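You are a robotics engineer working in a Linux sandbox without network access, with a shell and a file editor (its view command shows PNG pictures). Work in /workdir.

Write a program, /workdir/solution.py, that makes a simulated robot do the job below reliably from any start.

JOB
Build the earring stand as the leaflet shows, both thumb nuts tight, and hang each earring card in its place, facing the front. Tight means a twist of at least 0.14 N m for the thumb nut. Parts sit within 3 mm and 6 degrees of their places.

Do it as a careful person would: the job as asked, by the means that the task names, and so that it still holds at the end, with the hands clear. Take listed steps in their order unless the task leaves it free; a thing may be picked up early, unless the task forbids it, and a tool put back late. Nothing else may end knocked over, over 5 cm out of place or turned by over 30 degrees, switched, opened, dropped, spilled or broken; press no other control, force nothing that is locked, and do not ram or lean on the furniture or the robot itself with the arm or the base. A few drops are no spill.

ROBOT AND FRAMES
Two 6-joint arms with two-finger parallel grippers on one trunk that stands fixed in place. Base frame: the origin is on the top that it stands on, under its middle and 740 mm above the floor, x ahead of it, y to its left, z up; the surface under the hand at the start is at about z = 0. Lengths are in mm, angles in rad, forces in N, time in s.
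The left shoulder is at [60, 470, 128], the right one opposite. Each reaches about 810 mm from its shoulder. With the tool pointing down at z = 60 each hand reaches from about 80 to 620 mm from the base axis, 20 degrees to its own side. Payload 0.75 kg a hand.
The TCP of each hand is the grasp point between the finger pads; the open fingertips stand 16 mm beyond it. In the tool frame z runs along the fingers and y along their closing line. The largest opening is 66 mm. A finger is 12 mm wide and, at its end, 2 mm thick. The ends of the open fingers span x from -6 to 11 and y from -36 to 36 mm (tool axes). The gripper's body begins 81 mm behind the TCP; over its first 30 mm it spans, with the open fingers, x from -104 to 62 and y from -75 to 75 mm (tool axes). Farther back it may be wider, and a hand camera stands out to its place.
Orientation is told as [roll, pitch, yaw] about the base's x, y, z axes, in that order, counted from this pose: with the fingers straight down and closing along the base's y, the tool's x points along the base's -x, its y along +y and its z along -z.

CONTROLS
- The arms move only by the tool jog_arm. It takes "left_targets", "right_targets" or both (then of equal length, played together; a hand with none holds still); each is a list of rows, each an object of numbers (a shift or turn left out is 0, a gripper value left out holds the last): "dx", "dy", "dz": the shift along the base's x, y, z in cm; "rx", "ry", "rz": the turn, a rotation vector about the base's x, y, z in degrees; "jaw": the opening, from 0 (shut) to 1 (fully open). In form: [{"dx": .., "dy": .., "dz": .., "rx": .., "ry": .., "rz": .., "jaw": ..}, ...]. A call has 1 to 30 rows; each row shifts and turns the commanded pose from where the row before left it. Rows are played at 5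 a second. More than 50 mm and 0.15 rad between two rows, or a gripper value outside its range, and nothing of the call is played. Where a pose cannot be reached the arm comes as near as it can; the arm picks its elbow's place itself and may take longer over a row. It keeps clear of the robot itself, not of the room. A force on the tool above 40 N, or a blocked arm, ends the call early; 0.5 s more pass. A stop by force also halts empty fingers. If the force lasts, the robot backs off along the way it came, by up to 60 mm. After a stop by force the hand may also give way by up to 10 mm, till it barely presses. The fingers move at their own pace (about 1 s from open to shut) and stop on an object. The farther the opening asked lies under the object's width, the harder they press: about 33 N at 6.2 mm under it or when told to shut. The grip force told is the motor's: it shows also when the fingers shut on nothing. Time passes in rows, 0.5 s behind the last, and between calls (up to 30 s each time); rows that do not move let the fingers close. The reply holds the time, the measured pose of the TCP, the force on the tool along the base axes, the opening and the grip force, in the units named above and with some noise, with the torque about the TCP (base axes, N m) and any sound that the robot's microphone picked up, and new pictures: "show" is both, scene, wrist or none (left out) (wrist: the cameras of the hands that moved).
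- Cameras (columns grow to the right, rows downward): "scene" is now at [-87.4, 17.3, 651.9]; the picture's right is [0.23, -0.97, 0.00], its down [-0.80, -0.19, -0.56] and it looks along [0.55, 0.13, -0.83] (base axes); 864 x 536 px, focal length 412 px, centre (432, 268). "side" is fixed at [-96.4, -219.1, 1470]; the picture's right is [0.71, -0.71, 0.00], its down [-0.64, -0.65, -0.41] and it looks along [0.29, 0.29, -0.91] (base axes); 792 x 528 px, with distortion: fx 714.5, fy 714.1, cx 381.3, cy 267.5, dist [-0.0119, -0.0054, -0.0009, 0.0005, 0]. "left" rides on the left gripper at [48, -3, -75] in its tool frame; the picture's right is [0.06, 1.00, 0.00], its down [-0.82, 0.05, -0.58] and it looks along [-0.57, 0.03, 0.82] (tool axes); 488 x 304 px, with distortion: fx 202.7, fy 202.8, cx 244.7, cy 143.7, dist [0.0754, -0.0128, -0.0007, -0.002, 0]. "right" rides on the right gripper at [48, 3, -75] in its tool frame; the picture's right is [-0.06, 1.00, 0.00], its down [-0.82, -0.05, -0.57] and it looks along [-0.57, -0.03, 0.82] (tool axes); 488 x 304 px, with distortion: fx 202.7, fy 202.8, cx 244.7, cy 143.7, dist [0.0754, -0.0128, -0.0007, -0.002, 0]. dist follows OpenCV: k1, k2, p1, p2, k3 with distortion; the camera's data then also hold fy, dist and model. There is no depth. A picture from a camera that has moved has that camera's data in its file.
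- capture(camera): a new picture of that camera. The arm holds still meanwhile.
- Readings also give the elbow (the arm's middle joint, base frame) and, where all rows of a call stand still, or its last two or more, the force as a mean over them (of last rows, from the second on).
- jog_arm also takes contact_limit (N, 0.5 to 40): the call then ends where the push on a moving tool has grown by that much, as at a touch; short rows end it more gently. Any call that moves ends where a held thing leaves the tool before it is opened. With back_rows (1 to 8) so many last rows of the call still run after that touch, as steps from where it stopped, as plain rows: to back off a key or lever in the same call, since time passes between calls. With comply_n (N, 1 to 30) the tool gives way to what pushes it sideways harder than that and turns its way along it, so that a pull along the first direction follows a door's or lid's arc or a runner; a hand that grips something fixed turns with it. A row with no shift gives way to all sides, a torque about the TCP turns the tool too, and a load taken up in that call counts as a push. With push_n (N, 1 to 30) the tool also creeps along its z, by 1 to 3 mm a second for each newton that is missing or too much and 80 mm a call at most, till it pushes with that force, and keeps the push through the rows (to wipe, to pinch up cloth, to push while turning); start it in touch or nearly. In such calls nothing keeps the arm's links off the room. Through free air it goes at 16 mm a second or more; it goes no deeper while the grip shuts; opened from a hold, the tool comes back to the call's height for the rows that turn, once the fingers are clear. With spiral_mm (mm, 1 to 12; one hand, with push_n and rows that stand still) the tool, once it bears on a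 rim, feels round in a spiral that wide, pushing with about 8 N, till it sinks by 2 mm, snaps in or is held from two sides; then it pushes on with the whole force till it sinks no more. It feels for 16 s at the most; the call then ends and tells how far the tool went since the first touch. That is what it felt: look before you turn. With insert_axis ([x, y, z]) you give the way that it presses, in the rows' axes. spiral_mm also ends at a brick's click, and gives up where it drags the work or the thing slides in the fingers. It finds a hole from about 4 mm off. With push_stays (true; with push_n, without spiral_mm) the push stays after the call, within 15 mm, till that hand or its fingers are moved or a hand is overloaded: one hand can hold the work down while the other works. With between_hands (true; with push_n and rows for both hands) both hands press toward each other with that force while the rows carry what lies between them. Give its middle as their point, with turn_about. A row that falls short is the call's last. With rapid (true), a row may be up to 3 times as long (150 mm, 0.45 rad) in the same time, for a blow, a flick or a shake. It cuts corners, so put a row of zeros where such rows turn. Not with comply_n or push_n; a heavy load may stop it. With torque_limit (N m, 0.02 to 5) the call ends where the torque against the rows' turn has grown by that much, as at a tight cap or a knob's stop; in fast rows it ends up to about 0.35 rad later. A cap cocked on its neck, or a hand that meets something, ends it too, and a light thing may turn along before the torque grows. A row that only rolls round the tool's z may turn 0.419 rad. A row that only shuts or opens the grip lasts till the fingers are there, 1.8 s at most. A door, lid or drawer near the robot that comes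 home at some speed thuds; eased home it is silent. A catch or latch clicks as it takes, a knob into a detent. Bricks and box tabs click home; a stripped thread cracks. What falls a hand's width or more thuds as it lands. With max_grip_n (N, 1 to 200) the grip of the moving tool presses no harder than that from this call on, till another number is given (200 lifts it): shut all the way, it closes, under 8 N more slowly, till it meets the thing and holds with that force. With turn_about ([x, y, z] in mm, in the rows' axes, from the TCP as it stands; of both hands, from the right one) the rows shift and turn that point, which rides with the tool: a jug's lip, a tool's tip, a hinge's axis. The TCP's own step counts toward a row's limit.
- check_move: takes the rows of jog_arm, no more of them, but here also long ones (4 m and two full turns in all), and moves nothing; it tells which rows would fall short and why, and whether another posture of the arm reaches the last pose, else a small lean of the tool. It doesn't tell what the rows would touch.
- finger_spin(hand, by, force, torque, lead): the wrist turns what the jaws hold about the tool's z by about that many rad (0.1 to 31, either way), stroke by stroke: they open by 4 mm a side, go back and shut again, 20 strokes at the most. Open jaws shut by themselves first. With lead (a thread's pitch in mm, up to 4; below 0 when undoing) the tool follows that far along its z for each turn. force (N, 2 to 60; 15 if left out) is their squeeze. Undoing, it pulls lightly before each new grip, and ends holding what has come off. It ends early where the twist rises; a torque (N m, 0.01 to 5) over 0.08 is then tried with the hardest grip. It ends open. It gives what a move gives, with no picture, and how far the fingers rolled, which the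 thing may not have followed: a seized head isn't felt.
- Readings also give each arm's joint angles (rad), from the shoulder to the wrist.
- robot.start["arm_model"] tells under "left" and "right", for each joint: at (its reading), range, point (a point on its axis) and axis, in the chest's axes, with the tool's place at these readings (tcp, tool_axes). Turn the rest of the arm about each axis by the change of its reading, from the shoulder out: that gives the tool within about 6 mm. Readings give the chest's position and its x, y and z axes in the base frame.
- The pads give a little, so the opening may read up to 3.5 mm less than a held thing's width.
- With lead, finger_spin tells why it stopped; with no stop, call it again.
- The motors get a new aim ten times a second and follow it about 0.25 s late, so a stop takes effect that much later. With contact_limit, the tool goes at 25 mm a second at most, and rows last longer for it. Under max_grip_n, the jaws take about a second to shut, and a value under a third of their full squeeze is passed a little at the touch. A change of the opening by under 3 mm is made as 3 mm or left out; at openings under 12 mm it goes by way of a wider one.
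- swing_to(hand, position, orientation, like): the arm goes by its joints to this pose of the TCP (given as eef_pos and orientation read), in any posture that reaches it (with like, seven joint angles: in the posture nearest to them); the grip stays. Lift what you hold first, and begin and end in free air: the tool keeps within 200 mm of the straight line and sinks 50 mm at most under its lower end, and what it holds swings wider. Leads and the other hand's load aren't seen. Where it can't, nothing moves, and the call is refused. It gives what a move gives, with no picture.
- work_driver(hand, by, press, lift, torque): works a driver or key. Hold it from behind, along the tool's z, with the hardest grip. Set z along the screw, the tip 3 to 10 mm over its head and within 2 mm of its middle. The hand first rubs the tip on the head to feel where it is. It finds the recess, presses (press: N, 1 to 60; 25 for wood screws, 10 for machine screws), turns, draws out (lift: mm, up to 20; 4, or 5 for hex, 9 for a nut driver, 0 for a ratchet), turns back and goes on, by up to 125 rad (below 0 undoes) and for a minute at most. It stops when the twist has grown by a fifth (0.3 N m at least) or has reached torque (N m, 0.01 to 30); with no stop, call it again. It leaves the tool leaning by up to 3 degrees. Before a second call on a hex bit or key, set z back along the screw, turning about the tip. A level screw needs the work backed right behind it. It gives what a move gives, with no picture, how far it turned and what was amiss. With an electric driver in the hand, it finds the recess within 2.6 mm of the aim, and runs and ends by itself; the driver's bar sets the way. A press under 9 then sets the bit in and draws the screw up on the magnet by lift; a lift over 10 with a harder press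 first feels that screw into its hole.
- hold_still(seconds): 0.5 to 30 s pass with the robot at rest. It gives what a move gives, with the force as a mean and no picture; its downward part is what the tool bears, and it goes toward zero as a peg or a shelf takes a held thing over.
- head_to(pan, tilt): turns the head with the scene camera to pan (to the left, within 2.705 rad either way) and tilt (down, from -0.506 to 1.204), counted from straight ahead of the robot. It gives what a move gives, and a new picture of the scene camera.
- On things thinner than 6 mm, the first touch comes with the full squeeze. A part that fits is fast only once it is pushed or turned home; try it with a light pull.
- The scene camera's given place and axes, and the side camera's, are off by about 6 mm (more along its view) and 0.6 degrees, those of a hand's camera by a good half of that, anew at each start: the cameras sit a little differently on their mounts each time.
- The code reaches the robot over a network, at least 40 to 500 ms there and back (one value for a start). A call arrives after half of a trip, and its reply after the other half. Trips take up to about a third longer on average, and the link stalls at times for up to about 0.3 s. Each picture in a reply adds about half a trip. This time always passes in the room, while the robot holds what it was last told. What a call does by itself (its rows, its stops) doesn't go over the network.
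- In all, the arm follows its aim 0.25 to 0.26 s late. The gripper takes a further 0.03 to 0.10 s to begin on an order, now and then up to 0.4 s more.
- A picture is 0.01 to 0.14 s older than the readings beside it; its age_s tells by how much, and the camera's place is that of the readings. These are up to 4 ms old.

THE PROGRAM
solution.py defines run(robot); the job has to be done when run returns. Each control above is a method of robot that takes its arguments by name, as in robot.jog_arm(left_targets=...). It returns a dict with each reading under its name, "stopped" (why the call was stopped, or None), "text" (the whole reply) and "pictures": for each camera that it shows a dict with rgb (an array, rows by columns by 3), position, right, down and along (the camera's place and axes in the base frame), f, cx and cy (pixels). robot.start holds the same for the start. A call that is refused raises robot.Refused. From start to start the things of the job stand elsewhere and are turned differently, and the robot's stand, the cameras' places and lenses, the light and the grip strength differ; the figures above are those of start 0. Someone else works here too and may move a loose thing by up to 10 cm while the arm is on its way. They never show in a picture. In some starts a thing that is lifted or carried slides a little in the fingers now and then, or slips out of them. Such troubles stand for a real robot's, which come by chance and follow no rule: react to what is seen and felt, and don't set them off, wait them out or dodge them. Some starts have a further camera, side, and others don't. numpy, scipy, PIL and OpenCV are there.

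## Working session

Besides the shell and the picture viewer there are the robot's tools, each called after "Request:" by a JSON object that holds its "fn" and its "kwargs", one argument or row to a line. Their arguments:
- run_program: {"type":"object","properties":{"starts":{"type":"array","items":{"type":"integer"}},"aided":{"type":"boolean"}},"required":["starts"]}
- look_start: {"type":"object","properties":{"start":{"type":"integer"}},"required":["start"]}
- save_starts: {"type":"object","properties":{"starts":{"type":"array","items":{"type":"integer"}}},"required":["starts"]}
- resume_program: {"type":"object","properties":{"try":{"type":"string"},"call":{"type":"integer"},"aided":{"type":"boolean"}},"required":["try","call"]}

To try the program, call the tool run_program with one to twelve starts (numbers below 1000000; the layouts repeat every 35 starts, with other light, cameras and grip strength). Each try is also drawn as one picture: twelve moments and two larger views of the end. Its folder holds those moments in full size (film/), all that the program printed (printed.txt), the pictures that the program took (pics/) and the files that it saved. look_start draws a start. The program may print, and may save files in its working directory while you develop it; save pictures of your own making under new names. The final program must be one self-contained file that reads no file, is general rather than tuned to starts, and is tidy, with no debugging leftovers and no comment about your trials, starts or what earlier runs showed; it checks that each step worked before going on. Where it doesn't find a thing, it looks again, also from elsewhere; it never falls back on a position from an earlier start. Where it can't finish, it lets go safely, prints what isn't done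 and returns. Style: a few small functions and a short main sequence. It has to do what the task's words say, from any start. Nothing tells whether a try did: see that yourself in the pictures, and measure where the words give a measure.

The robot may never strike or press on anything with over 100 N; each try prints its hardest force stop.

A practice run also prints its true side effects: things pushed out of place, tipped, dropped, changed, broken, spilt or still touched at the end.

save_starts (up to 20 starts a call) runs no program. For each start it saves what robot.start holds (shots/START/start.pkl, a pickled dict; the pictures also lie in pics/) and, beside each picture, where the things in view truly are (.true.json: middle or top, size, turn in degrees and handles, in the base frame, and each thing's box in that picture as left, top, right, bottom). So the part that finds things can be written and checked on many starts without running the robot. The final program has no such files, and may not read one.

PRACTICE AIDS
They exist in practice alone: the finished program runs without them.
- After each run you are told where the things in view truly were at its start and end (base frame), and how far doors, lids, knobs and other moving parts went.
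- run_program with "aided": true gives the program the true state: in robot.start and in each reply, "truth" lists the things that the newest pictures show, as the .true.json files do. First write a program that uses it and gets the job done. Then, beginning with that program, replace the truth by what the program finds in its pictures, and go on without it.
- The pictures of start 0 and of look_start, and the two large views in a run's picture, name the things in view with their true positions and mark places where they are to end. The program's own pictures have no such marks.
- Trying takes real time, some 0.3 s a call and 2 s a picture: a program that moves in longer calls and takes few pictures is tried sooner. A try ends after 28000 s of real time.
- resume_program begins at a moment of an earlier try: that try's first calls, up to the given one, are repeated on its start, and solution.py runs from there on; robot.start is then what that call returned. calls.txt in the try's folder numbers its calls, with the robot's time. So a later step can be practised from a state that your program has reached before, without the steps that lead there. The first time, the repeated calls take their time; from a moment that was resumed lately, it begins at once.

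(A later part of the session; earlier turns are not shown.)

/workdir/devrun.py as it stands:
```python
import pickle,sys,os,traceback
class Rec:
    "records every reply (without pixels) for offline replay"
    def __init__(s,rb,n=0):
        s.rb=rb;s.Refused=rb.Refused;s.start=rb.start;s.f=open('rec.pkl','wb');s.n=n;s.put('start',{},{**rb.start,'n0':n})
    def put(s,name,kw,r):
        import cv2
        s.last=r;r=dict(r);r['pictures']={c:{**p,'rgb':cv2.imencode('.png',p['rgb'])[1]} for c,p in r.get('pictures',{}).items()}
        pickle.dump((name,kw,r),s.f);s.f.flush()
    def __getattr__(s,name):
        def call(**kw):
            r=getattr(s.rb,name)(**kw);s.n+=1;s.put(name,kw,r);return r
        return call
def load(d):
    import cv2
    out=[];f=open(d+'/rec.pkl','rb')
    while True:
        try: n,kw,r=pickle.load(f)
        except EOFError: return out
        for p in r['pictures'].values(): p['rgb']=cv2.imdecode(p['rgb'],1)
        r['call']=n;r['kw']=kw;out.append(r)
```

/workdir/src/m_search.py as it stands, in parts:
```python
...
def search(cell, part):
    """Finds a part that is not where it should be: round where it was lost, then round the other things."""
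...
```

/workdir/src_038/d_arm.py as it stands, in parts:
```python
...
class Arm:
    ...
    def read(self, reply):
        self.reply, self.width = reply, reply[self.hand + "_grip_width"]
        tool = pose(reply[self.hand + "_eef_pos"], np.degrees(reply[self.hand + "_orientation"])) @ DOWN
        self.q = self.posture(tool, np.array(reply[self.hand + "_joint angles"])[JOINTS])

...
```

```bash
cd /workdir && cat src/p_main.py; cat devcell.py sol.sh build.py dev.py sub.py; cat lg.py tr.py ov.py judge.py
```

```text
# ---------------------------------------------------------------- the job

def fit_side(cell, side, x):
    bring_upright(cell, side)
    if side.frame != "tool":
        take_side(cell, side)
        park_vise(cell)
    seat_side(cell, side, x)


def fit_nut(cell, nut, x):
    if nut.frame != "stand":
        bring_upright(cell, nut)
        if nut.frame != "tool":
            take_nut(cell, nut)
        start_nut(cell, nut, x)
    if not tighten_nut(cell, nut, x):
        print("Not done: a thumb nut slips in the fingers before it is tight")


def fit_bar(cell, bar, y, z):
    for _ in range(4):
        bring_upright(cell, bar)
        if bar.frame != "tool":
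            bar.at, grip, bar.seat = bar_grip(cell, bar, pose((0, y, TOP + z - 14)))
            take_bar(cell, bar, grip)
            park_vise(cell)
        seat_bar(cell, bar, bar.seat)
        if bar_is_seated(cell, bar, bar.seat):
            bar.at = bar.seat
            return
    raise Trouble(f"the {bar.name} does not sit in both notches")


def fit_card(cell, card):
    for _ in range(4):
        bring_upright(cell, card)
        if card.frame != "tool":
            take_card(cell, card, card_grip(cell, card, card.seat))
            park_vise(cell)
        hang_card(cell, card, card.seat)
        cell.track("stand")
        if card_is_hung(cell, card, card.seat, 1.9):
            return
    raise Trouble(f"the {card.name} card does not hang in its place")


def straighten_row(cell, cards, depth=4):
    for card in cards:
        set_card_back(cell, card, card.seat, depth)


def check_row(cell, cards):
    """Sees to it that a row of cards hangs in place and straight."""
    for depth in (5.5, 7, 7, 7):
        inspect(cell, place(cards[1].seat, (0, 0, -15)), (90,))
        amiss = [card for card in cards if not card_is_hung(cell, card, card.seat)]
        for card in amiss[:]:
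            inspect(cell, place(card.seat, (0, 0, -15)), (90,), 145)
            amiss.remove(card) if card_is_hung(cell, card, card.seat) else attempt(cell, fit_card, card)
        if not amiss and np.median([tilt(card.at) for card in cards]) < 3.5:
            return
        straighten_row(cell, cards, depth)
    raise Trouble("a row of cards does not hang straight")


def regroup(cell, part):
    """After a trouble: notes whether the part is still in a hand, and where to look for it if not."""
    here = cell.world.where()[:3, 3]
    if part and part.frame == "tool" and cell.arm.width < 0.5:
        part.frame, part.at = part.taken_from
        back = cell.middle(part) - here
        part.sought_at = here + unit(back) * min(norm(back), 110)
    cell.go(cell.world.where() @ pose((0, 0, -25)))
    cell.right.grip(0 if cell.right.width < 10 else cell.right.width)
    if 0.5 < cell.right.width < 10:
        look_closely(cell, part, [])
        return
    cell.travel(pose((300, 300, 300)) @ DOWN)
    park_vise(cell)
    look_round(cell)
    if part and part.frame != "tool" and part.sought_at is None and (part.name, part.frame) != ("nut", "stand"):
        part.sought_at = cell.middle(part)


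class Failure(Exception):
    """A step has been tried as often as is of use."""


def attempt(cell, step, *arguments):
    """Does a step; after a trouble, takes stock and tries again."""
    part = arguments[0] if arguments and isinstance(arguments[0], Part) else None
    for k in range(TRIES):
        try:
            if k:
                regroup(cell, part)
            return step(cell, *arguments)
        except (Trouble, cell.robot.Refused) as trouble:
            reason = trouble
            print("Trouble:", trouble)
    raise Failure(reason)


def let_go(cell):
    """Puts down what the hands hold and takes them out of the way."""
    for part in cell.held():
        set_down(cell, part)
    cell.travel(pose(ASIDE) @ DOWN, jaw=66)
    if 0.5 < cell.right.width < 10:
        cell.right.swing(pose((220, -20, 230)) @ DOWN, None)
        cell.right.send([row(np.r_[0, 0, -10, 0, 0, 0])] * 20, contact_limit=4)
        cell.right.grip(66)
        clear_view(cell.right, PARKED)
    park_vise(cell)


def steps(cell):
    """The job in the leaflet's order: what each step is called, its function and its arguments."""
    sides, sign, cards = (SIDE_X, -SIDE_X), cell.named("sign")[0], {colour: cell.named(colour) for colour in CARDS}
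    rows = {k: [cards[colour].pop(0) for colour in CARD_ROWS[k]] for k in (2, 1, 0)}
    job = [*[("a side", fit_side, side, x) for side, x in zip(cell.named("side"), sides)],
           *[("a thumb nut", fit_nut, nut, x) for nut, x in zip(cell.named("nut"), sides)],
           *[("a " + bar.name, fit_bar, bar, y, z) for bar, (y, z) in zip(cell.named("rail") + [sign], NOTCHES)],
           ("fetching the tray", fetch_tray)]
    for k, hung in rows.items():
        for column, card in enumerate(hung):
            card.seat = card_seat(column, k)
            job.append((f"a {card.name} card", fit_card, card))
        job += [("straightening a row", straighten_row, hung), ("checking a row", check_row, hung)]
        job += [("checking the sign", straighten_sign, sign)] * (k == 2)
    job += [("putting the tray back", return_tray), *[("checking a row", check_row, rows[k]) for k in (2, 1)]]
    return job + [("checking the sign", straighten_sign, sign), ("clearing the hands", let_go)]


def run(robot):
    cell, job = Cell(robot), [("the whole job",)]
    try:
        survey(cell)
        job = steps(cell)
        while job:
            attempt(cell, *job[0][1:])
            job.pop(0)
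    except (Trouble, Failure, robot.Refused) as reason:
        print(f"Not done: {', '.join(step[0] for step in job)} ({reason})")
        with suppress(Trouble, robot.Refused):
            let_go(cell)
"development harness: logging, overlays, checkpoints"
import sys; sys.path.insert(0,'/workdir')
import dev,copy
from dev import *
from devrun import Rec
from exlib import aim
P=lambda t:pose(t['centre'][:2]+[0],(0,0,t['yaw']))
def log(*a):
    with open('log.txt','a') as f: print(*a,file=f)
def d6(m): v=to_vec(m);return np.r_[v[:3],np.degrees(v[3:])]
_look,_observe,_locate,_follow,_grip=Cell.look,Cell.observe,Cell.locate,Arm.follow,Arm.grip
def snap(c):
    W=c.world
    pickle.dump((c.robot.n,W.where('camera'),W.where(),c.arm.width,[(p.name,p.frame,c.where(p)) for p in c.parts]),open('states.pkl','ab'))
def look(c,*frames):
    out=_look(c,*frames);snap(c);return out
def observe(c,frame,*a,**k):
    W=c.world;g=inv(W.where())@W.where(frame);r=_observe(c,frame,*a,**k);e=difference(inv(g),inv(W.where(frame))@W.where())
    log(c.robot.n,'  observe',frame,'%.2f'%r,-e[:3].round(1),-np.degrees(e[3:]).round(1));return r
def locate(c,part,*a,**k):
    g=part.at;r=_locate(c,part,*a,**k);log(c.robot.n,'  locate',part.name,part.frame,r,'%.2f/%d'%(dev.LAST.share,dev.LAST.count),d6(inv(g)@part.at).round(1));snap(c);return r
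def follow(a,path,*b,**k):
    _follow(a,path,*b,**k)
    if len(path):
        e=difference(a.chain(a.q)[0],a.chain(path[-1])[0])
        log(a.robot.n,a.hand[0],'t%.0f'%a.reply['time'],'rows',len(path),a.chain(a.q)[0][:3,3].round(),'err',e[:3].round(1),np.degrees(e[3:]).round(1),'F',a.reply[a.hand+'_force'],'w',a.width,a.reply['stopped'] or '')
_send=Arm.send
def send(a,rows,**k):
    r=_send(a,rows,**k);t=[l for l in a.reply['text'].split('\n') if 'heard' in l]
    if t or not r or (rows and all(x.get('dx',0)==0 for x in rows) and sum(x.get('rz',0) for x in rows)<-1): log(a.robot.n,'send t%.0f'%a.reply['time'],'j6 %.0f twist %.2f'%(np.degrees(a.q[5]),a.twist()),a.width,(a.reply['stopped'] or '')[:75],*t)
    return r
Arm.send=send
def grip(a,*b,**k):
    _grip(a,*b,**k);log(a.robot.n,'grip',b,a.width,a.reply[a.hand+'_finger_force'])
_fit=Fit.__init__
def fit(f,*a,**k): _fit(f,*a,**k);dev.LAST=f
Fit.__init__=fit
Cell.look,Cell.observe,Cell.locate,Arm.follow,Arm.grip=look,observe,locate,follow,grip
def checkpoint(c,tag,quiet=False):
    rb=c.robot;n=rb.n;c.robot=c.arm.robot=None;v,c.view=c.view,None
    if hasattr(c,'right'): c.right.robot=None
    pickle.dump((n,c),open('cp_%s.pkl'%tag,'wb'));c.robot=c.arm.robot=rb;c.view=v
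    if hasattr(c,'right'): c.right.robot=rb
    if not quiet: print('checkpoint',tag,n)
def restore(robot,d,tag):
    n,c=pickle.load(open('/workdir/runs/%s/cp_%s.pkl'%(d,tag),'rb'));rb=Rec(robot,n);c.robot=c.arm.robot=rb
    W=c.world
    if len(W.x)==35:
        k=np.r_[:26,26,27,31,32,33,37,38,39,43];x,cov=np.zeros(56),np.zeros((56,56));W.origins={}
        for j,f in enumerate(W.FLAT):
            v=W.x[26+3*j:29+3*j];W.origins[f]=from_vec([v[0],v[1],0,0,0,v[2]]);T=np.eye(35);T[26+3*j:28+3*j,26+3*j:28+3*j]=W.origins[f][:2,:2].T;W.cov=T@W.cov@T.T
        x[:26]=W.x[:26];cov[np.ix_(k,k)]=W.cov;W.x,W.cov=x,cov
    if not hasattr(c,'right'):
        rb.start={**pickle.load(open('/workdir/runs/%s/rec.pkl'%d,'rb'))[2],**rb.start};c.right=Arm(rb,'right')
        c.world.put('vise',VISE,0,0);c.add('vise',WRIST,'vise');note_vise(c)
        for p in c.parts: p.taken_from=p.sought_at=None
    if hasattr(c,'right'): c.right.robot=rb
    return c
TRAY_ORDER=(('black','cream','teal'),('cream','pink','black'),('black','teal','pink'))
slot=lambda i,j:pose((56*i,56*j,6),(-1.3,0,0))@pose((0,3.15,48.4))
def aided_cell(robot):
    rb=Rec(robot);c=Cell(rb);c.right=Arm(rb,'right');T=rb.start['truth']
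    by=lambda n:[t for t in T if t['name']==n]
    c.world.put('stand',P(by('earring stand base')[0]),3,1)
    c.world.put('rack',P(min(by('stepped side'),key=lambda t:t['centre'][1])),3,1)
    cards=by('earring card');c.world.put('tray',pose([*np.mean([t['centre'][:2] for t in cards],0),0],(0,0,cards[0]['yaw']))@pose((0,-3,0)),3,1)
    c.add('base',BASE,'stand');c.add('rack',RACK,'rack');c.add('tray',TRAY,'tray')
    for x in (0,-40): c.add('side',SIDE,'rack',pose((x,-2,16)))
    for x in (114,88,62): c.add('rail',RAIL,'rack',pose((x,-8,22),(0,0,90)))
    c.add('sign',SIGN,'rack',pose((36,-8,22),(0,0,90)))
    for j,r in enumerate(TRAY_ORDER):
        for i,k in enumerate(r): c.add(k,CARDS[k],'tray',slot(i-1,j-1))
    return c
def right_to(c,m,**k):
    a=c.right;a.follow(a.paced([a.posture(m)],35),**k)
def show(c,t,d,az,el):
    try: right_to(c,aim(t,d,az,el,18),show='wrist')
    except Trouble: log('unreachable show')
def calib(c):
    S=c.world.where('stand')
    c.travel(aim(S[:3,3],260,0,75,15));c.look('tool','stand','rack','tray')
    c.travel(aim(S[:3,3],230,60,70,15),jaw=35);c.look('tool','stand','rack')
    c.travel(aim(S[:3,3],240,-80,70,15),jaw=66);c.look('stand','tray')
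def watch(rb):
    "logs true jumps of things between pictures (aided runs)"
    put=rb.put;last={}
    def put2(name,kw,r):
        put(name,kw,r)
        for t in r.get('truth') or []:
            if t['name']=='earring stand base':
                p=np.r_[t['centre'][:2],t['yaw']]
                if 'p' in last and norm(p-last['p'])>3: log(rb.n,'TRUE base moved',(p-last['p']).round())
                last['p']=p
    rb.put=put2;return rb
NAMES={'side':'stepped side','rail':'card rail','sign':'stall sign',**{k:'earring card' for k in CARDS}}
def dump(c,part,far,near,found):
    T=[t for t in c.robot.last.get('truth') or [] if t['name']==NAMES.get(part.name)];m=c.where(part);p=c.middle(part)
    V=lambda S:[(cv2.imencode('.png',s.view.rgb)[1],s.view.valid,s.view.focal,s.view.centre,s.view.pose) for s in S]
    pickle.dump(dict(name=part.name,far=V(far),near=V(near),centre=part.sought_at,m=m,found=found,truth=T,tool=inv(c.world.where('camera'))@c.world.where(),parts=[(q.name,q.frame,c.where(q)) for q in c.parts if q is not part],right=c.right.width),open('search_%d.pkl'%c.robot.n,'wb'))
    t=min(T,key=lambda t:norm(p-t['centre'])) if T else None
    log(c.robot.n,'NEAR',part.name,len(near),[round(float(s),2) for s,_ in found],p.round(),'tilt %.0f'%tilt(m),'TRUE',t and ((p-t['centre']).round(),t['tilt']))
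dev.DUMP=dump
def main(robot,start=None,until=99,TRIES=5,ks=None,before=None):
    import traceback
    out=[]
    def say(*a):
        log(c.robot.n,*a)
        if a[0].startswith('Not done'): out.append(a[0])
        if a[0]=='Trouble:': out.append('%d:%s'%(k,str(a[1]).replace('a move was cut short: stopped in row','')[:44]))
    dev.print=say;dev.d6=d6;dev.TRIES=TRIES;k=0
    try:
        if start:
            c=restore(robot,*start);watch(c.robot);k=start[1]
        else: c=Cell(watch(Rec(robot)));survey(c)
        S=steps(c)
        for k in ks or range(k,min(until,len(S))):
            log(c.robot.n,'STEP',k,S[k][1].__name__);checkpoint(c,k,quiet=True)
            if before: before(c,k)
            attempt(c,*S[k][1:])
        out.append('DONE')
    except (Trouble,Failure) as e: out.append('FAILED %d@%d'%(k,c.robot.n))
    except Exception as e: log(traceback.format_exc());out.append('CRASH %d %r'%(k,e))
    try:
        import judge
        out.append(judge.judge(c.robot.capture(camera='scene').get('truth') or []))
    except Exception as e: out.append(repr(e))
    print(out)
#!/bin/bash
# sol.sh "args of main" [module]
cat > /workdir/solution.py <<X
import sys; sys.path.insert(0,'/workdir')
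from ${2:-devcell} import main
def run(robot): main(robot$1)
X
"joins src/*.py into solution.py"
import glob,sys
parts=[open(f).read().strip('\n') for f in sorted(glob.glob('/workdir/src/[a-z]_*.py')) if not any(k in f for k in sys.argv[1:])]
open('/workdir/solution.py','w').write('\n\n\n'.join(parts)+'\n')
import glob,pickle,sys,os,time
for _f in sorted(glob.glob('/workdir/src/[a-z]_*.py')): exec(compile(open(_f).read(),_f,'exec'))
from geo import save,tile,grid,lgd,tool,Cam,rectify
def overlay(v,bodies,s=2,crop=None,fits=(),rot=True,gain=1.3):
    im=cv2.resize(np.clip(v.rgb*gain,0,255).astype(np.uint8),None,fx=s,fy=s,interpolation=cv2.INTER_CUBIC)
    d=v.draw(bodies)
    cols=[(0,255,255),(255,0,255),(255,255,255),(255,255,0)]
    for k,(sh,m) in enumerate(bodies):
        if not sh.edges: continue
        if sh.faces and tuple(sh.faces[0][2])==MASK:
            mk=cv2.resize((d[1][d[0]]==k).astype(np.uint8),None,fx=s,fy=s,interpolation=0); im[(mk>0)&(cv2.erode(mk,np.ones((3,3)))==0)]=(255,128,0); continue
        p,n,c=v.edge_points(sh,m,d,step=2.5 if s<4 else 1.5)
        for u in v.pixels(place(m,p)):
            x,y=np.rint((u+.5)*s-.5).astype(int)
            if 0<=x<im.shape[1] and 0<=y<im.shape[0]: im[y,x]=cols[k%4]
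    for f in fits:
        if f.share>0:
            for u,q in zip(v.pixels(place(f.pose,f.points)),f.match):
                if q<.25: cv2.circle(im,tuple(np.rint((u+.5)*s-.5).astype(int).tolist()),1,(255,0,0),-1)
    if rot and v.size[0]==488: im=im[::-1,::-1]
    if crop: im=im[crop[1]*s:crop[3]*s,crop[0]*s:crop[2]*s]
    return im
def locate(shape,points):
    e=np.array(shape.edges);a=e[:,0];d=e[:,1]-a
    t=np.clip(((points[:,None]-a)*d).sum(2)/np.maximum((d*d).sum(1),1e-9),0,1)
    k=norm(points[:,None]-a-t[...,None]*d,axis=2).argmin(1)
    return k,t[np.arange(len(k)),k][:,None]
def bundle(build,par,sig,items,iters=(3,2,2,1.5,1,1,.8,.8),psig=(5,2)):
    """items: list of [view,pose,others]; par dict; sig dict of free params"""
    par=dict(par);p0=dict(par);names=list(sig);n=len(names);g0=[it[1].copy() for it in items]
    for width in iters:
        sh=build(**par);E=np.array(sh.edges)
        dE=[(np.array(build(**{**par,k:par[k]+.01}).edges)-E)/.01 for k in names]
        H=np.zeros((n+6*len(items),)*2);b=np.zeros(len(H));info=[]
        for j,(v,m,oth) in enumerate(items):
            P,N,C=v.edge_points(sh,m,v.draw([(sh,m),*oth]),step=3)
            k,t=locate(sh,P);S=v.slopes(m,P,N)
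            J=np.c_[np.array([((d[k,0]*(1-t)+d[k,1]*t)*S[:,:3]).sum(1) for d in dE]).T.reshape(len(P),n),S]
            st,wh=v.edge_strength(v.pixels(place(m,P)),N,C,8)
            fit=st*np.exp(-.5*(wh/width)**2);kk=fit.argmax(1);rr=np.arange(len(P));w=fit[rr,kk]/(fit[rr,kk]+.2)*4
            idx=np.r_[:n,n+6*j:n+6*j+6];H[np.ix_(idx,idx)]+=J.T@(J*w[:,None]);b[idx]+=J.T@(w*wh[rr,kk])
            W=inv(spread(*psig));H[n+6*j:n+6*j+6,n+6*j:n+6*j+6]+=W;b[n+6*j:n+6*j+6]-=W@to_vec(inv(g0[j])@m)
            info.append((round(float(fit[rr,kk].mean()),2),round(float(np.sqrt((w*wh[rr,kk]**2).sum()/w.sum())),2)))
        for i,k in enumerate(names): H[i,i]+=1/sig[k]**2;b[i]-=(par[k]-p0[k])/sig[k]**2
        x=np.linalg.solve(H,b)
        for i,k in enumerate(names): par[k]+=x[i]
        for j,it in enumerate(items): it[1]=it[1]@from_vec(x[n+6*j:n+6*j+6])
    sd=np.sqrt(np.diag(inv(H)))
    print(' '.join('%s=%.2f(%.2f)'%(k,par[k],sd[i]) for i,k in enumerate(names)));print(info)
    return par
def sub(f,a,b):
    f='/workdir/src/'+f;s=open(f).read();assert s.count(a)==1,(f,a,s.count(a));open(f,'w').write(s.replace(a,b))
"lg.py RUN from to [filter-out regex]: compact log"
import sys,glob,re
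d=glob.glob('/workdir/runs/%s_start%s'%tuple((sys.argv[1]+':*').split(':')[:2]))[0];a,b=int(sys.argv[2]),int(sys.argv[3]);skip=sys.argv[4] if len(sys.argv)>4 else 'observe tool|grip'
n=0;tw=[]
for l in open(d+'/log.txt'):
    m=re.match(r'(\d+) ',l)
    if m: n=int(m[1])
    if not a<=n<=b or re.search(skip,l): continue
    m=re.match(r'\d+ send t\d+ j6 \S+ twist (\S+) (\S+) $',l)
    if m: tw.append(m[1][-3:]+('' if float(m[2])>20 else '/'+m[2]));continue
    if tw: print('   tw',*tw);tw=[]
    l=re.sub(r'(?<=[\[ ])-?0\.(?=[ \]])','0',l);l=re.sub(r'\. ',' ',l);l=re.sub(r'\s+',' ',l).replace('[ ','[').replace(' ]',']').replace('.]',']').replace(', ',' ').replace('observe','ob').replace('locate','lo').replace('rows ','r').replace(' l t',' t')
    print(l[:170])
"tr.py RUN:START k [before after]: log round the k-th trouble"
import sys,subprocess,re
d='/workdir/runs/%s_start%s/log.txt'%tuple(sys.argv[1].split(':'));n=[int(l.split()[0]) for l in open(d) if 'Trouble:' in l][int(sys.argv[2])]
b,a=(list(map(int,sys.argv[3:5]))+[8,0][len(sys.argv[3:5]):])
print('==',sys.argv[1]);sys.stdout.flush();subprocess.run(['python3','/workdir/lg.py',sys.argv[1],str(n-b),str(n+a),'observe tool'])
"ov.py RUN [calls...] : hand pictures with the program's belief drawn over them"
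from dev import *
from devrun import load
d=glob.glob('runs/%s_start%s'%tuple((sys.argv[1]+':*').split(':')[:2]))[0];args=[a for a in sys.argv[2:] if '=' not in a];opt=dict(a.split('=') for a in sys.argv[2:] if '=' in a)
S={};f=open(d+'/states.pkl','rb')
while True:
    try: s=pickle.load(f);S[s[0]]=s
    except EOFError: break
L=load(d);n0=L[0].get('n0',0)
SH={'base':BASE,'rack':RACK,'tray':TRAY,'side':SIDE,'rail':RAIL,'sign':SIGN,'nut':NUT,**CARDS}
ims=[];s=int(opt.get('s',2));crop=eval(opt.get('crop','None'))
for n in ([int(a) for a in args] or sorted(S)):
    r=L[n-n0]
    if n in S and 'left' in r['pictures']:
        _,cam,tool_,w,parts=S[n];v=View(r['pictures']['left']);v.pose=cam;B=[(SH[k],inv(cam)@m) for k,fr,m in parts if k in SH]
        d_=v.draw(B+[(fingers(w),inv(cam)@tool_)])
        im=cv2.resize(np.clip(v.rgb*float(opt.get('g',1.2)),0,255).astype(np.uint8),None,fx=s,fy=s,interpolation=cv2.INTER_CUBIC)
        for (sh,m),(k,fr,_) in zip(B,[p for p in parts if p[0] in SH]):
            if opt.get('raw'): break
            for u in v.pixels(place(m,v.edge_points(sh,m,d_,step=3 if s<4 else 1.5)[0])):
                x,y=np.rint((u+.5)*s-.5).astype(int)
                if 0<=x<im.shape[1]-1 and 0<=y<im.shape[0]-1: im[y:y+1+(s>2),x:x+1+(s>2)]=(255,0,255) if fr=='tool' else (0,255,255)
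        im=im[::-1,::-1]
    elif not r['pictures']: continue
    else:
        k=list(r['pictures'])[0];im=r['pictures'][k]['rgb'];im=cv2.resize(im if k=='scene' else im[::-1,::-1],None,fx=s,fy=s,interpolation=cv2.INTER_CUBIC)
    if crop: im=im[crop[1]*s:crop[3]*s,crop[0]*s:crop[2]*s]
    im=im.copy();cv2.putText(im,str(n),(3,20),0,.7,(255,0,0),2);ims.append(im)
save(tile(ims,int(opt.get('c',2))))
"deviation of every part from its seat, from a truth list"
from dev import *
def judge(T):
    by=lambda n:[t for t in T if t['name']==n]
    if not by('earring stand base'): return 'no base'
    b=by('earring stand base')[0];S=inv(pose(b['centre'][:2]+[0],(0,0,b['yaw'])))
    seats={'stepped side':[(x,2,84) for x in (-85,85)],'card rail':[(0,y,z+12) for y,z in NOTCHES[:3]],'stall sign':[(0,78,171)],
           'earring card':[(52*k,y-.5,z-1) for y,z in NOTCHES[:3] for k in (-1,0,1)]}
    out=[]
    for n,P in seats.items():
        L=by(n)
        if not L: out.append(n[-4:]+' none');continue
        C=place(S,[t['centre'] for t in L]);e=[];ti=[]
        for p in P:
            k=norm(C-p,axis=1).argmin();e.append(C[k]-p);ti.append(L[k]['tilt'])
        e=np.array(e);out.append('%s %.1f/%d'%(n[-4:],norm(e,axis=1).max(),max(ti)))
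    return ' '.join(out)
if __name__=='__main__':
    from devrun import load
    for d in sorted(glob.glob('runs/%s_*'%sys.argv[1])):
        L=load(d);print(d[5:],judge(max([r['truth'] for r in L[-12:] if r.get('truth')][::-1],key=len)))
```

```bash
cd /workdir && export OMP_NUM_THREADS=1 OPENBLAS_NUM_THREADS=1 && for s in 35 36 37 38 39 40 41 42 43 44 45; do echo $s $(cat runs/039_start$s/printed.txt | tail -1 | cut -c1-420); done; python3 lg.py 039:42 762 776; python3 lg.py 039:38 792 803
```

```text
35 ['2:a nut is not where it was', 'DONE', 'side 1.4/0 rail 1.1/0 sign 0.3/0 card 2.2/3']
36 ['10:the hand is blocked', 'DONE', 'side 0.5/0 rail 1.0/0 sign 0.9/0 card 1.8/2']
37 ['DONE', 'side 0.6/0 rail 0.7/0 sign 0.1/0 card 2.0/1']
38 ['5: 4 (left hand): the held thing left the tool', '10:the hand is blocked', '11:the hand is blocked', '17: 6 (left hand): the held thing left the tool', '17: 5 (left hand): the held thing left the tool', '21:the black is not between the fingers', '21:the black is not between the fingers', '21:the black is not between the fingers', '21:the black is not between the fingers', '22:the pink card is not where it was', 'DO
39 ['10:the hand is blocked', '11:the hand is blocked', 'DONE', 'side 1.8/0 rail 1.7/0 sign 1.1/0 card 3.7/3']
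40 ['DONE', 'side 1.4/0 rail 0.8/0 sign 0.3/0 card 2.3/1']
41 ['Not done: a thumb nut slips in the fingers before it is tight', 'Not done: a thumb nut slips in the fingers before it is tight', '9:the black card does not go onto its rail', '9:the black card does not go onto its rail', '9:the black card does not go onto its rail', '9:the black card does not go onto its rail', '9:the black card does not go onto its rail', 'FAILED 9@873', 'side 1.3/0 rail 0.8/9 sign 6.6/0 card 160.
42 ['9:the tray is not where it was', '10:the tray is not where it was', '11:the tray is not where it was', '11:the black card does not go onto its rail', '15:the tray is not where it was', '21:the black is not between the fingers', '21:the black is not between the fingers', 'DONE', 'side 1.1/0 rail 0.4/0 sign 1.0/0 card 1.7/1']
43 ['11:the black card does not go onto its rail', 'DONE', 'side 0.8/0 rail 0.7/0 sign 0.4/0 card 2.2/1']
44 ['9:the black is not between the fingers', '10:the hand is blocked', '11:the black card does not go onto its rail', 'DONE', 'side 1.5/0 rail 1.1/0 sign 0.9/0 card 1.7/3']
45 ['3:a nut is not where it was', '15:the teal is not between the fingers', 'DONE', 'side 1.0/0 rail 0.6/0 sign 1.1/0 card 1.9/2']
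762 ob stand 0.66 [0.7 0.4 -0.3] [0.4 0.3 0.2] 
762 lo pink tool True 0.41/80 [0.8 -0.2 1.2 -0.8 -0.9 0.2] 
763 t1617 r2 [352 238 111] err [0.6 -1.2 0.3] [-0.1 0.1 0.2] F [-1.0 -0.6 1.3] w 7.1 
764 t1618 r1 [352 239 111] err [0.7 -0.3 0.5] [0 -0.2 -0.3] F [1.8 -0.7 -0.3] w 7.1 
765 t1620 r6 [354 239 96] err [0 -0.1 -0.5] [-0.2 0 -0.1] F [-0.8 0.2 0.8] w 7.1 
767 t1623 r5 [354 240 120] err [0.3 0.8 -0.3] [-0.1 -0.1 0] F [0.0 -0.4 -1.0] w 13.0 
768 ob stand 0.61 [-0.3 0 0.2] [0 0.1 0] 
768 lo pink stand True 0.63/68 [0.3 0 0.1 0.7 0 0] 
768 STEP 21 fit_card 
769 t1626 r10 [237 16 89] err [0 -0.1 2.1] [0.2 -0.3 0.1] F [-0.7 2.2 0.7] w 26.0 
770 ob tray 0.62 [-0.2 -1.8 -1.4] [-0.6 -0.1 0] 
770 lo black tray True 0.40/83 [0.4 -0.3 0 0.2 0 0.1] 
771 t1628 r2 [238 15 76] err [-0.2 0.7 -1.1] [-0.1 0.1 0] F [1.0 -2.5 0.5] w 26.0 
772 t1629 r2 [238 15 69] err [0.1 0.4 1.1] [-0.1 0.1 0.1] F [0.5 0.6 0.0] w 26.0 
774 Trouble: the black is not between the fingers 
775 t1634 r4 [238 15 89] err [0.4 -0.7 -2.1] [0.2 0 0] F [0.1 -0.4 -0.4] w 26.0 
792 ob stand 0.68 [-0.2 0 0] [0.1 0.1 0] 
792 lo pink tool True 0.38/46 [-0.1 0.1 -1 0.3 -5.8 -0.1] 
793 t1762 r2 [363 256 111] err [0.3 0.9 -0.1] [0.3 0 -0.3] F [-1.5 1.8 0.1] w 7.0 
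794 t1764 r6 [366 255 97] err [-0.1 0.1 -0.1] [-0.1 0.2 0.1] F [0.7 0.2 1.3] w 7.0 
796 t1767 r5 [367 252 121] err [0.4 0.1 0.2] [0.2 0.2 0.1] F [-0.4 0.4 -1.7] w 13.0 
797 ob stand 0.76 [-0.3 0 0.1] [0 0 0.1] 
797 lo pink stand True 0.63/55 [-0.1 -0.3 -0.1 -1.2 0.1 0.1] 
797 STEP 21 fit_card 
798 t1771 r9 [335 59 88] err [0.2 -0.3 0.4] [0.1 -0.1 -0.2] F [0.3 1.0 0.7] w 25.9 
799 ob tray 0.61 [0.4 -1.4 -1.1] [0.1 -0.1 -0.1] 
799 lo black tray True 0.32/54 [-0.4 0.2 0.1 -0.4 -0.1 0.1] 
800 t1773 r2 [335 60 74] err [-0.3 -0.6 -1.9] [0.2 0.4 0.1] F [1.7 -2.6 0.2] w 25.9 
801 t1775 r2 [336 60 67] err [0.3 -0.6 0.9] [-0.2 0 0.1] F [0.6 -0.3 0.4] w 25.9 
803 Trouble: the black is not between the fingers 
```

```bash
cd /workdir && export OMP_NUM_THREADS=1 OPENBLAS_NUM_THREADS=1 && python3 ov.py 039:42 770 && cp v/a.png v/b.png && python3 ov.py 039:38 799 && python3 -c "
import cv2,numpy as np
cv2.imwrite('v/a.png',np.hstack([cv2.imread('v/b.png'),cv2.imread('v/a.png')])[:, :])
print(cv2.imread('v/a.png').shape)"
```

```text
(608, 3904, 3)
```

View /workdir/v/a.png

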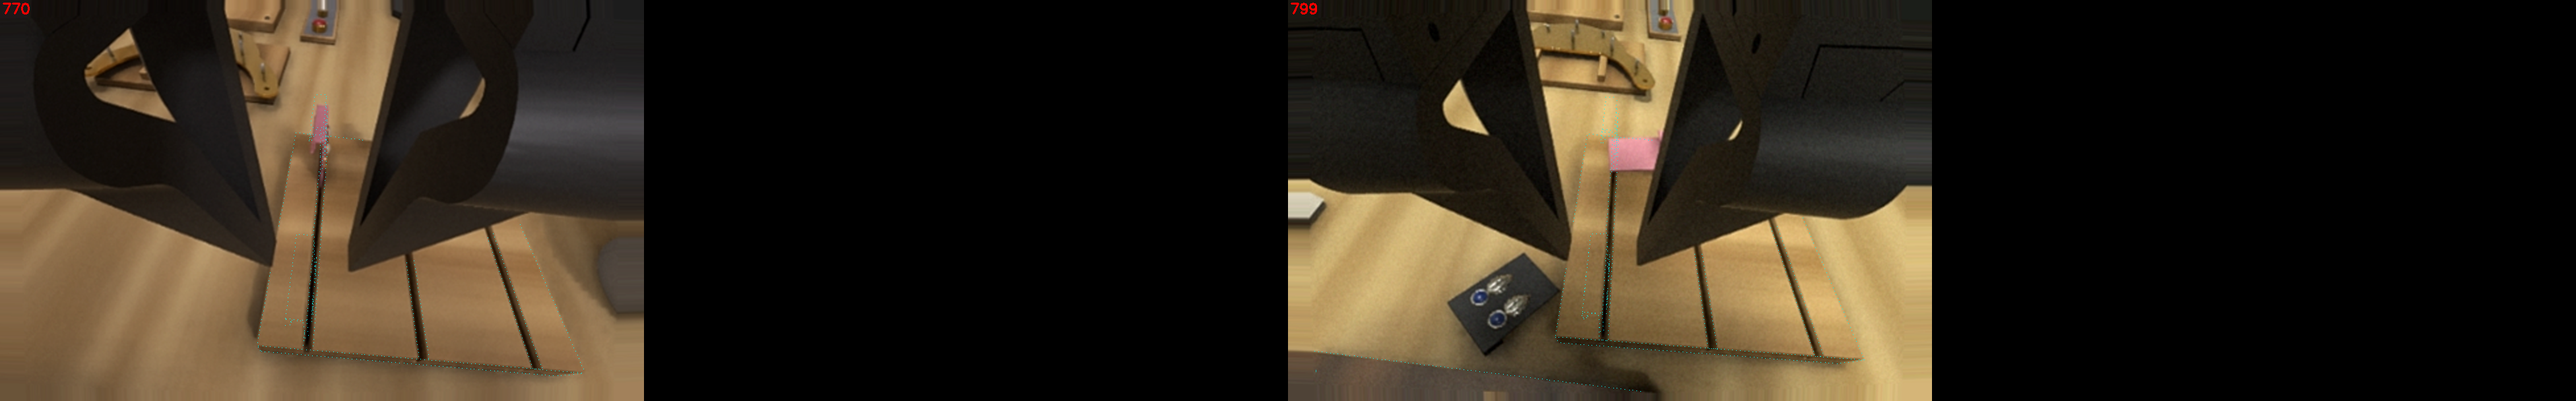

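```bash
cd /workdir && export OMP_NUM_THREADS=1 OPENBLAS_NUM_THREADS=1 && cat > cardtr.py <<'E'
"cardtr.py RUN:START : calls at which the set of tilted / low cards changes"
from dev import *
from devrun import load
d='runs/%s_start%s'%tuple(sys.argv[1].split(':'));L=load(d);n0=L[0].get('n0',0);last=None
for n,r in enumerate(L):
    T=[t for t in r.get('truth') or [] if t['name']=='earring card']
    if not T: continue
    odd=sorted((tuple(np.round(np.array(t['centre'])/5).astype(int)*5),t['tilt']//10*10) for t in T if t['tilt']>20)
    if odd and odd!=last: print(n+n0,len(T),[(tuple(map(int,a)),b) for a,b in odd]);last=odd
E
python3 cardtr.py 039:42; python3 cardtr.py 039:38; grep -n STEP runs/039_start42/log.txt | cut -d: -f2 | tr '\n' ';'; grep -n STEP runs/039_start38/log.txt | cut -d: -f2 | tr '\n' ';'
```

```text
658 9 [((280, -55, 25), 80)]
702 9 [((280, -55, 30), 80)]
703 9 [((310, -50, 25), 80), ((385, 65, 5), 80)]
897 9 [((310, -50, 25), 80), ((390, 60, 5), 80)]
945 9 [((310, -50, 25), 80), ((395, 65, 10), 90)]
946 9 [((310, -50, 25), 80), ((395, 65, 5), 80)]
992 9 [((310, -50, 25), 80), ((390, 60, 5), 80)]
993 9 [((310, -50, 25), 80), ((390, 60, 15), 80)]
994 9 [((310, -50, 25), 80), ((390, 60, 30), 80)]
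996 9 [((230, 130, 245), 90), ((310, -50, 25), 80)]
997 9 [((225, 130, 245), 90), ((310, -50, 25), 80)]
1001 9 [((220, 85, 235), 90), ((310, -50, 25), 80)]
1002 9 [((210, 60, 235), 90), ((310, -50, 25), 80)]
1007 9 [((310, -50, 25), 80)]
1087 9 [((310, -50, 35), 80)]
1088 9 [((310, -50, 80), 80)]
1090 9 [((255, 120, 245), 80)]
1095 9 [((245, 75, 240), 80)]
1096 9 [((235, 50, 240), 80)]
1097 9 [((235, 50, 245), 80)]
1099 9 [((235, 50, 240), 80)]
12 STEP 0 fit_side;28 STEP 1 fit_side;42 STEP 2 fit_nut;177 STEP 3 fit_nut;311 STEP 4 fit_bar;331 STEP 5 fit_bar;351 STEP 6 fit_bar;372 STEP 7 fit_bar;394 STEP 8 fetch_tray;402 STEP 9 fit_card;491 STEP 10 fit_card;542 STEP 11 fit_card;633 STEP 12 straighten_row;649 STEP 13 check_row;651 STEP 14 straighten_sign;662 STEP 15 fit_card;706 STEP 16 fit_card;721 STEP 17 fit_card;736 STEP 18 straighten_row;752 STEP 19 check_row;754 STEP 20 fit_card;768 STEP 21 fit_card;861 STEP 22 fit_card;877 STEP 23 straighten_row;892 STEP 24 check_row;894 STEP 25 return_tray;902 STEP 26 check_row;904 STEP 27 check_row;906 STEP 28 straighten_sign;908 STEP 29 let_go;12 STEP 0 fit_side;28 STEP 1 fit_side;47 STEP 2 fit_nut;200 STEP 3 fit_nut;365 STEP 4 fit_bar;387 STEP 5 fit_bar;449 STEP 6 fit_bar;472 STEP 7 fit_bar;492 STEP 8 fetch_tray;501 STEP 9 fit_card;516 STEP 10 fit_card;547 STEP 11 fit_card;582 STEP 12 straighten_row;597 STEP 13 check_row;617 STEP 14 straighten_sign;619 STEP 15 fit_card;635 STEP 16 fit_card;649 STEP 17 fit_card;754 STEP 18 straighten_row;769 STEP 19 check_row;771 STEP 20 fit_card;797 STEP 21 fit_card;1035 STEP 22 fit_card;1129 STEP 23 straighten_row;1144 STEP 24 check_row;1146 STEP 25 return_tray;1154 STEP 26 check_row;1156 STEP 27 check_row;1158 STEP 28 straighten_sign;1160 STEP 29 let_go;
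```

```bash
cd /workdir && export OMP_NUM_THREADS=1 OPENBLAS_NUM_THREADS=1 && python3 lg.py 039:38 649 712 'observe|grip' | cut -c1-150
```

```text
649 lo cream stand True 0.48/49 [0.3 -0.2 -0.1 0.6 0 0] 
649 STEP 17 fit_card 
650 t1396 r11 [259 -26 87] err [-2.2 -0.6 0.5] [0.1 -0.4 0] F [-1.4 3.8 0.4] w 25.9 
651 lo teal tray True 0.60/70 [-0.3 0.2 -0.1 -0.5 0 0.1] 
652 t1398 r2 [267 -24 74] err [0.6 -0.3 -3.4] [0.4 0.3 -0.1] F [1.3 -4.2 0.1] w 25.9 
653 t1400 r1 [266 -24 74] err [0.1 -0.3 -3] [0.3 0.1 0] F [0.6 -3.9 0.7] w 25.9 
654 t1401 r1 [267 -24 75] err [0.4 0 -2] [0.3 -0.3 -0.2] F [1.3 -3.8 -0.1] w 25.9 
655 t1402 r2 [267 -24 68] err [0.5 0.4 0.3] [-0.2 0 -0.1] F [-0.1 -0.7 1.2] w 25.9 
657 t1406 r5 [267 -22 78] err [-0.1 1.2 -7.3] [0.9 0.2 -0.1] F [-1.3 -0.9 -4.5] w 7.0 
658 send t1408 j6 -33 twist 0.02 0.0 stopped in row 6 (left hand): the held thing left the tool; the commanded p 
658 Trouble: a move was cut short: stopped in row 6 (left hand): the held thing left the tool; the commanded pose is now the measured one 
659 t1410 r4 [316 43 165] err [0.2 -0.6 1.2] [-0.2 0 0] F [-0.7 0.6 -0.7] w 0.0 
661 t1416 r12 [301 298 302] err [-1.3 -0.8 -0.4] [-0.3 -0.2 -0.1] F [1.8 -1.4 1.3] w 0.0 
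662 t1420 r15 [202 641 270] err [1.9 1.1 -2.9] [-0.2 0.4 -0.1] F [-0.9 -0.5 -1.1] w 0.0 
663 MOVED tray [-31 38 -10 0 1 0] 
664 t1431 r23 [227 52 155] err [-0.4 -1 2.2] [-0.1 -0.1 -0.1] F [0.0 2.4 -0.5] w 0.0 
666 t1435 r8 [363 213 165] err [0.2 1.5 1] [0.2 -0.1 -0.3] F [-3.4 2.2 -0.9] w 65.7 
668 t1440 r10 [368 190 166] err [0.1 1.3 0.8] [0.3 -0.1 0.1] F [-1.7 1.8 -1.3] w 34.7 
670 t1446 r21 [381 232 179] err [-0.8 0.7 -0.5] [-0.2 0 0.2] F [2.6 -0.8 0.6] w 65.7 
672 t1454 r20 [319 -54 219] err [0.3 -0.3 -0.4] [-0.1 -0.3 0.2] F [1.1 -1.5 0.0] w 65.7 
674 t1458 r10 [337 7 220] err [0.9 -1.2 -1] [-0.4 0 -0.2] F [0.7 -1.6 1.4] w 65.7 
676 t1463 r8 [327 75 206] err [-0.1 0.1 -0.4] [0.1 0.4 0] F [3.2 -3.3 1.2] w 65.7 
678 t1468 r13 [226 78 209] err [0.6 0 1] [-0.2 -0.2 0] F [1.9 -2.0 0.0] w 65.7 
680 t1473 r13 [171 -6 207] err [0 0.7 1.3] [-0.2 0.2 0.1] F [-0.7 1.9 -1.0] w 65.7 
682 t1478 r7 [216 -49 221] err [-0.6 1.2 2] [0.1 0.1 0.1] F [-1.8 4.7 -2.1] w 65.7 
683 FAR [1.34 0.49 0.42 0.32 0.13 0.92 1.34 0.72 0.32 0.33 1.17] 
685 t1497 r34 [343 4 107] err [1 0.7 1.9] [-0.1 0.1 0.2] F [-0.5 0.0 1.4] w 65.7 
687 t1502 r10 [331 29 107] err [1.3 1.1 -1.6] [0.1 0 0] F [1.8 -2.2 -0.4] w 65.7 
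689 t1508 r14 [290 27 108] err [0.2 0.3 -1.3] [-0.1 0 0] F [1.7 -2.9 0.2] w 65.7 
691 t1513 r13 [280 -11 109] err [1 -0.5 1.7] [-0.1 0.1 0] F [-1.4 3.7 -0.4] w 65.7 
693 t1518 r12 [311 -20 114] err [2 -1.3 2.6] [-0.5 -0.5 -0.1] F [0.0 -0.8 0.5] w 65.7 
694 NEAR teal 5 [1.44 0.87 0.91 1.12 1.42 0.75 0.58 1.1 0.88 0.97 0.64 0.48 0.64 0.72] [313 7 30] tilt 6 TRUE (array([3. 6. -1]) 3) 
695 t1535 r29 [313 -3 89] err [-0.5 0.7 2.1] [0 0 -0.1] F [-1.1 -1.4 0.5] w 25.7 
696 lo teal stray True 0.65/53 [0.2 0.1 0 0 0 0] 
697 t1538 r2 [312 0 76] err [-1.1 1 -2.2] [0.4 0.3 -0.1] F [2.9 -5.3 0.2] w 25.7 
698 t1539 r1 [312 -1 77] err [-0.4 -0.1 -0.7] [0.1 0.1 0] F [0.7 -0.3 -1.7] w 25.7 
699 t1540 r2 [312 0 67] err [-0.6 1.6 -1] [0.5 0.1 0] F [-0.2 2.9 -0.4] w 25.7 
700 t1542 r1 [312 -1 68] err [-0.6 -0.2 -0.1] [0.1 0 0] F [-1.6 2.9 -1.0] w 25.7 
702 t1545 r6 [310 -2 78] err [-1.8 0.5 -7.9] [0.8 0.4 -0.2] F [0.1 0.0 -3.5] w 7.0 
703 send t1548 j6 -35 twist -0.01 0.0 stopped in row 5 (left hand): the held thing left the tool; the commanded p 
703 Trouble: a move was cut short: stopped in row 5 (left hand): the held thing left the tool; the commanded pose is now the measured one 
704 t1550 r4 [337 44 166] err [-0.8 0.2 -0.4] [-0.1 0.1 -0.1] F [-1.9 3.7 0.0] w 0.0 
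706 t1556 r12 [301 296 301] err [-0.8 1.2 0.2] [-0.3 -0.1 0] F [1.2 -1.4 1.1] w 0.0 
707 t1560 r15 [204 638 269] err [0.6 0.1 -1.6] [0 0.2 0] F [-1.0 -1.0 -0.9] w 0.0 
708 MOVED tray [-20 11 -10 0 1 -2] 
709 t1570 r23 [246 59 153] err [0.8 -1.2 0.9] [-0.1 -0.2 0.2] F [-1.2 2.3 -1.1] w 0.0 
711 t1574 r8 [362 211 165] err [-0.6 0 0.4] [0.2 0.2 -0.2] F [-1.1 1.3 -1.2] w 66.1 
```

```bash
cd /workdir && export OMP_NUM_THREADS=1 OPENBLAS_NUM_THREADS=1 && cat > lifts.py <<'E'
import glob,re,sys,numpy as np
R=[]
for f in sorted(glob.glob('runs/%s_*/log.txt'%sys.argv[1])):
    L=open(f).read().split('\n');step=''
    for i,l in enumerate(L):
        if 'STEP' in l: step=l.split()[2]
        m=re.match(r'(\d+) grip \(0, 200\) (\S+)',l)
        if m and 6.3<float(m[2])<7.9 and i+1<len(L):
            e=re.search(r'\[(.*?)\] err \[(.*?)\] \[(.*?)\] F \[(.*?)\]',L[i+1])
            if e: R.append((f[5:16],step,m[1],np.array(e[1].split(),float),np.array(e[2].split(),float),np.array(e[4].split(','),float)))
z=np.array([r[4][2] for r in R]);print(len(z),np.percentile(z,[0,2,5,25,50,75,95,100]))
for r in sorted(R,key=lambda r:r[4][2])[:14]: print(*r)
E
python3 lifts.py 03[89]; python3 ov.py 039:38 651 696 c=2 s=3 crop=130,40,360,304
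```

```text
107 [-7.9   -7.064 -6.05  -3.25  -2.1   -1.2    1.44   9.3  ]
039_start38 17 701 [310.  -2.  78.] [-1.8  0.5 -7.9] [ 0.1  0.  -3.5]
039_start38 17 656 [267. -22.  78.] [-0.1  1.2 -7.3] [-1.3 -0.9 -4.5]
038_start23 10 231 [235. -24.  74.] [ 0.2  1.  -7.1] [-0.2  0.  -3.8]
039_start45 15 562 [ 117. -111.   81.] [ 0.1 -0.9 -6.8] [ 0.4 -4.4  0.4]
039_start37 15 528 [ 170. -108.   81.] [ 0.   0.9 -6.4] [ 0.4 -5.5  0. ]
039_start37 20 588 [211. -41.  80.] [-0.4  1.  -6.2] [-0.8  0.2 -1.9]
039_start38 15 626 [154. -83.  75.] [ 0.4  1.1 -5.7] [ 0.2 -0.6 -2.1]
039_start37 10 466 [154. -57.  80.] [-0.1  0.6 -5.6] [ 0.9  0.8 -2. ]
039_start35 11 583 [199. -54.  80.] [-0.5  1.4 -5. ] [-0.3 -1.1 -1.2]
039_start42 15 698 [ 124. -107.   78.] [ 0.2  1.  -4.8] [-0.3  2.6 -1.8]
039_start40 11 437 [217. -63.  79.] [-0.2  0.4 -4.5] [ 0.8 -0.3 -0.4]
039_start38 17 744 [334.   7.  79.] [-0.2  0.7 -4.2] [-0.1 -1.2 -1.6]
039_start40 17 500 [281. -15.  81.] [-0.5  0.4 -4.2] [ 0.3  0.  -1.3]
039_start39 15 542 [177. -54.  78.] [-0.3  0.1 -4. ] [-0.2 -0.7 -2.3]
```

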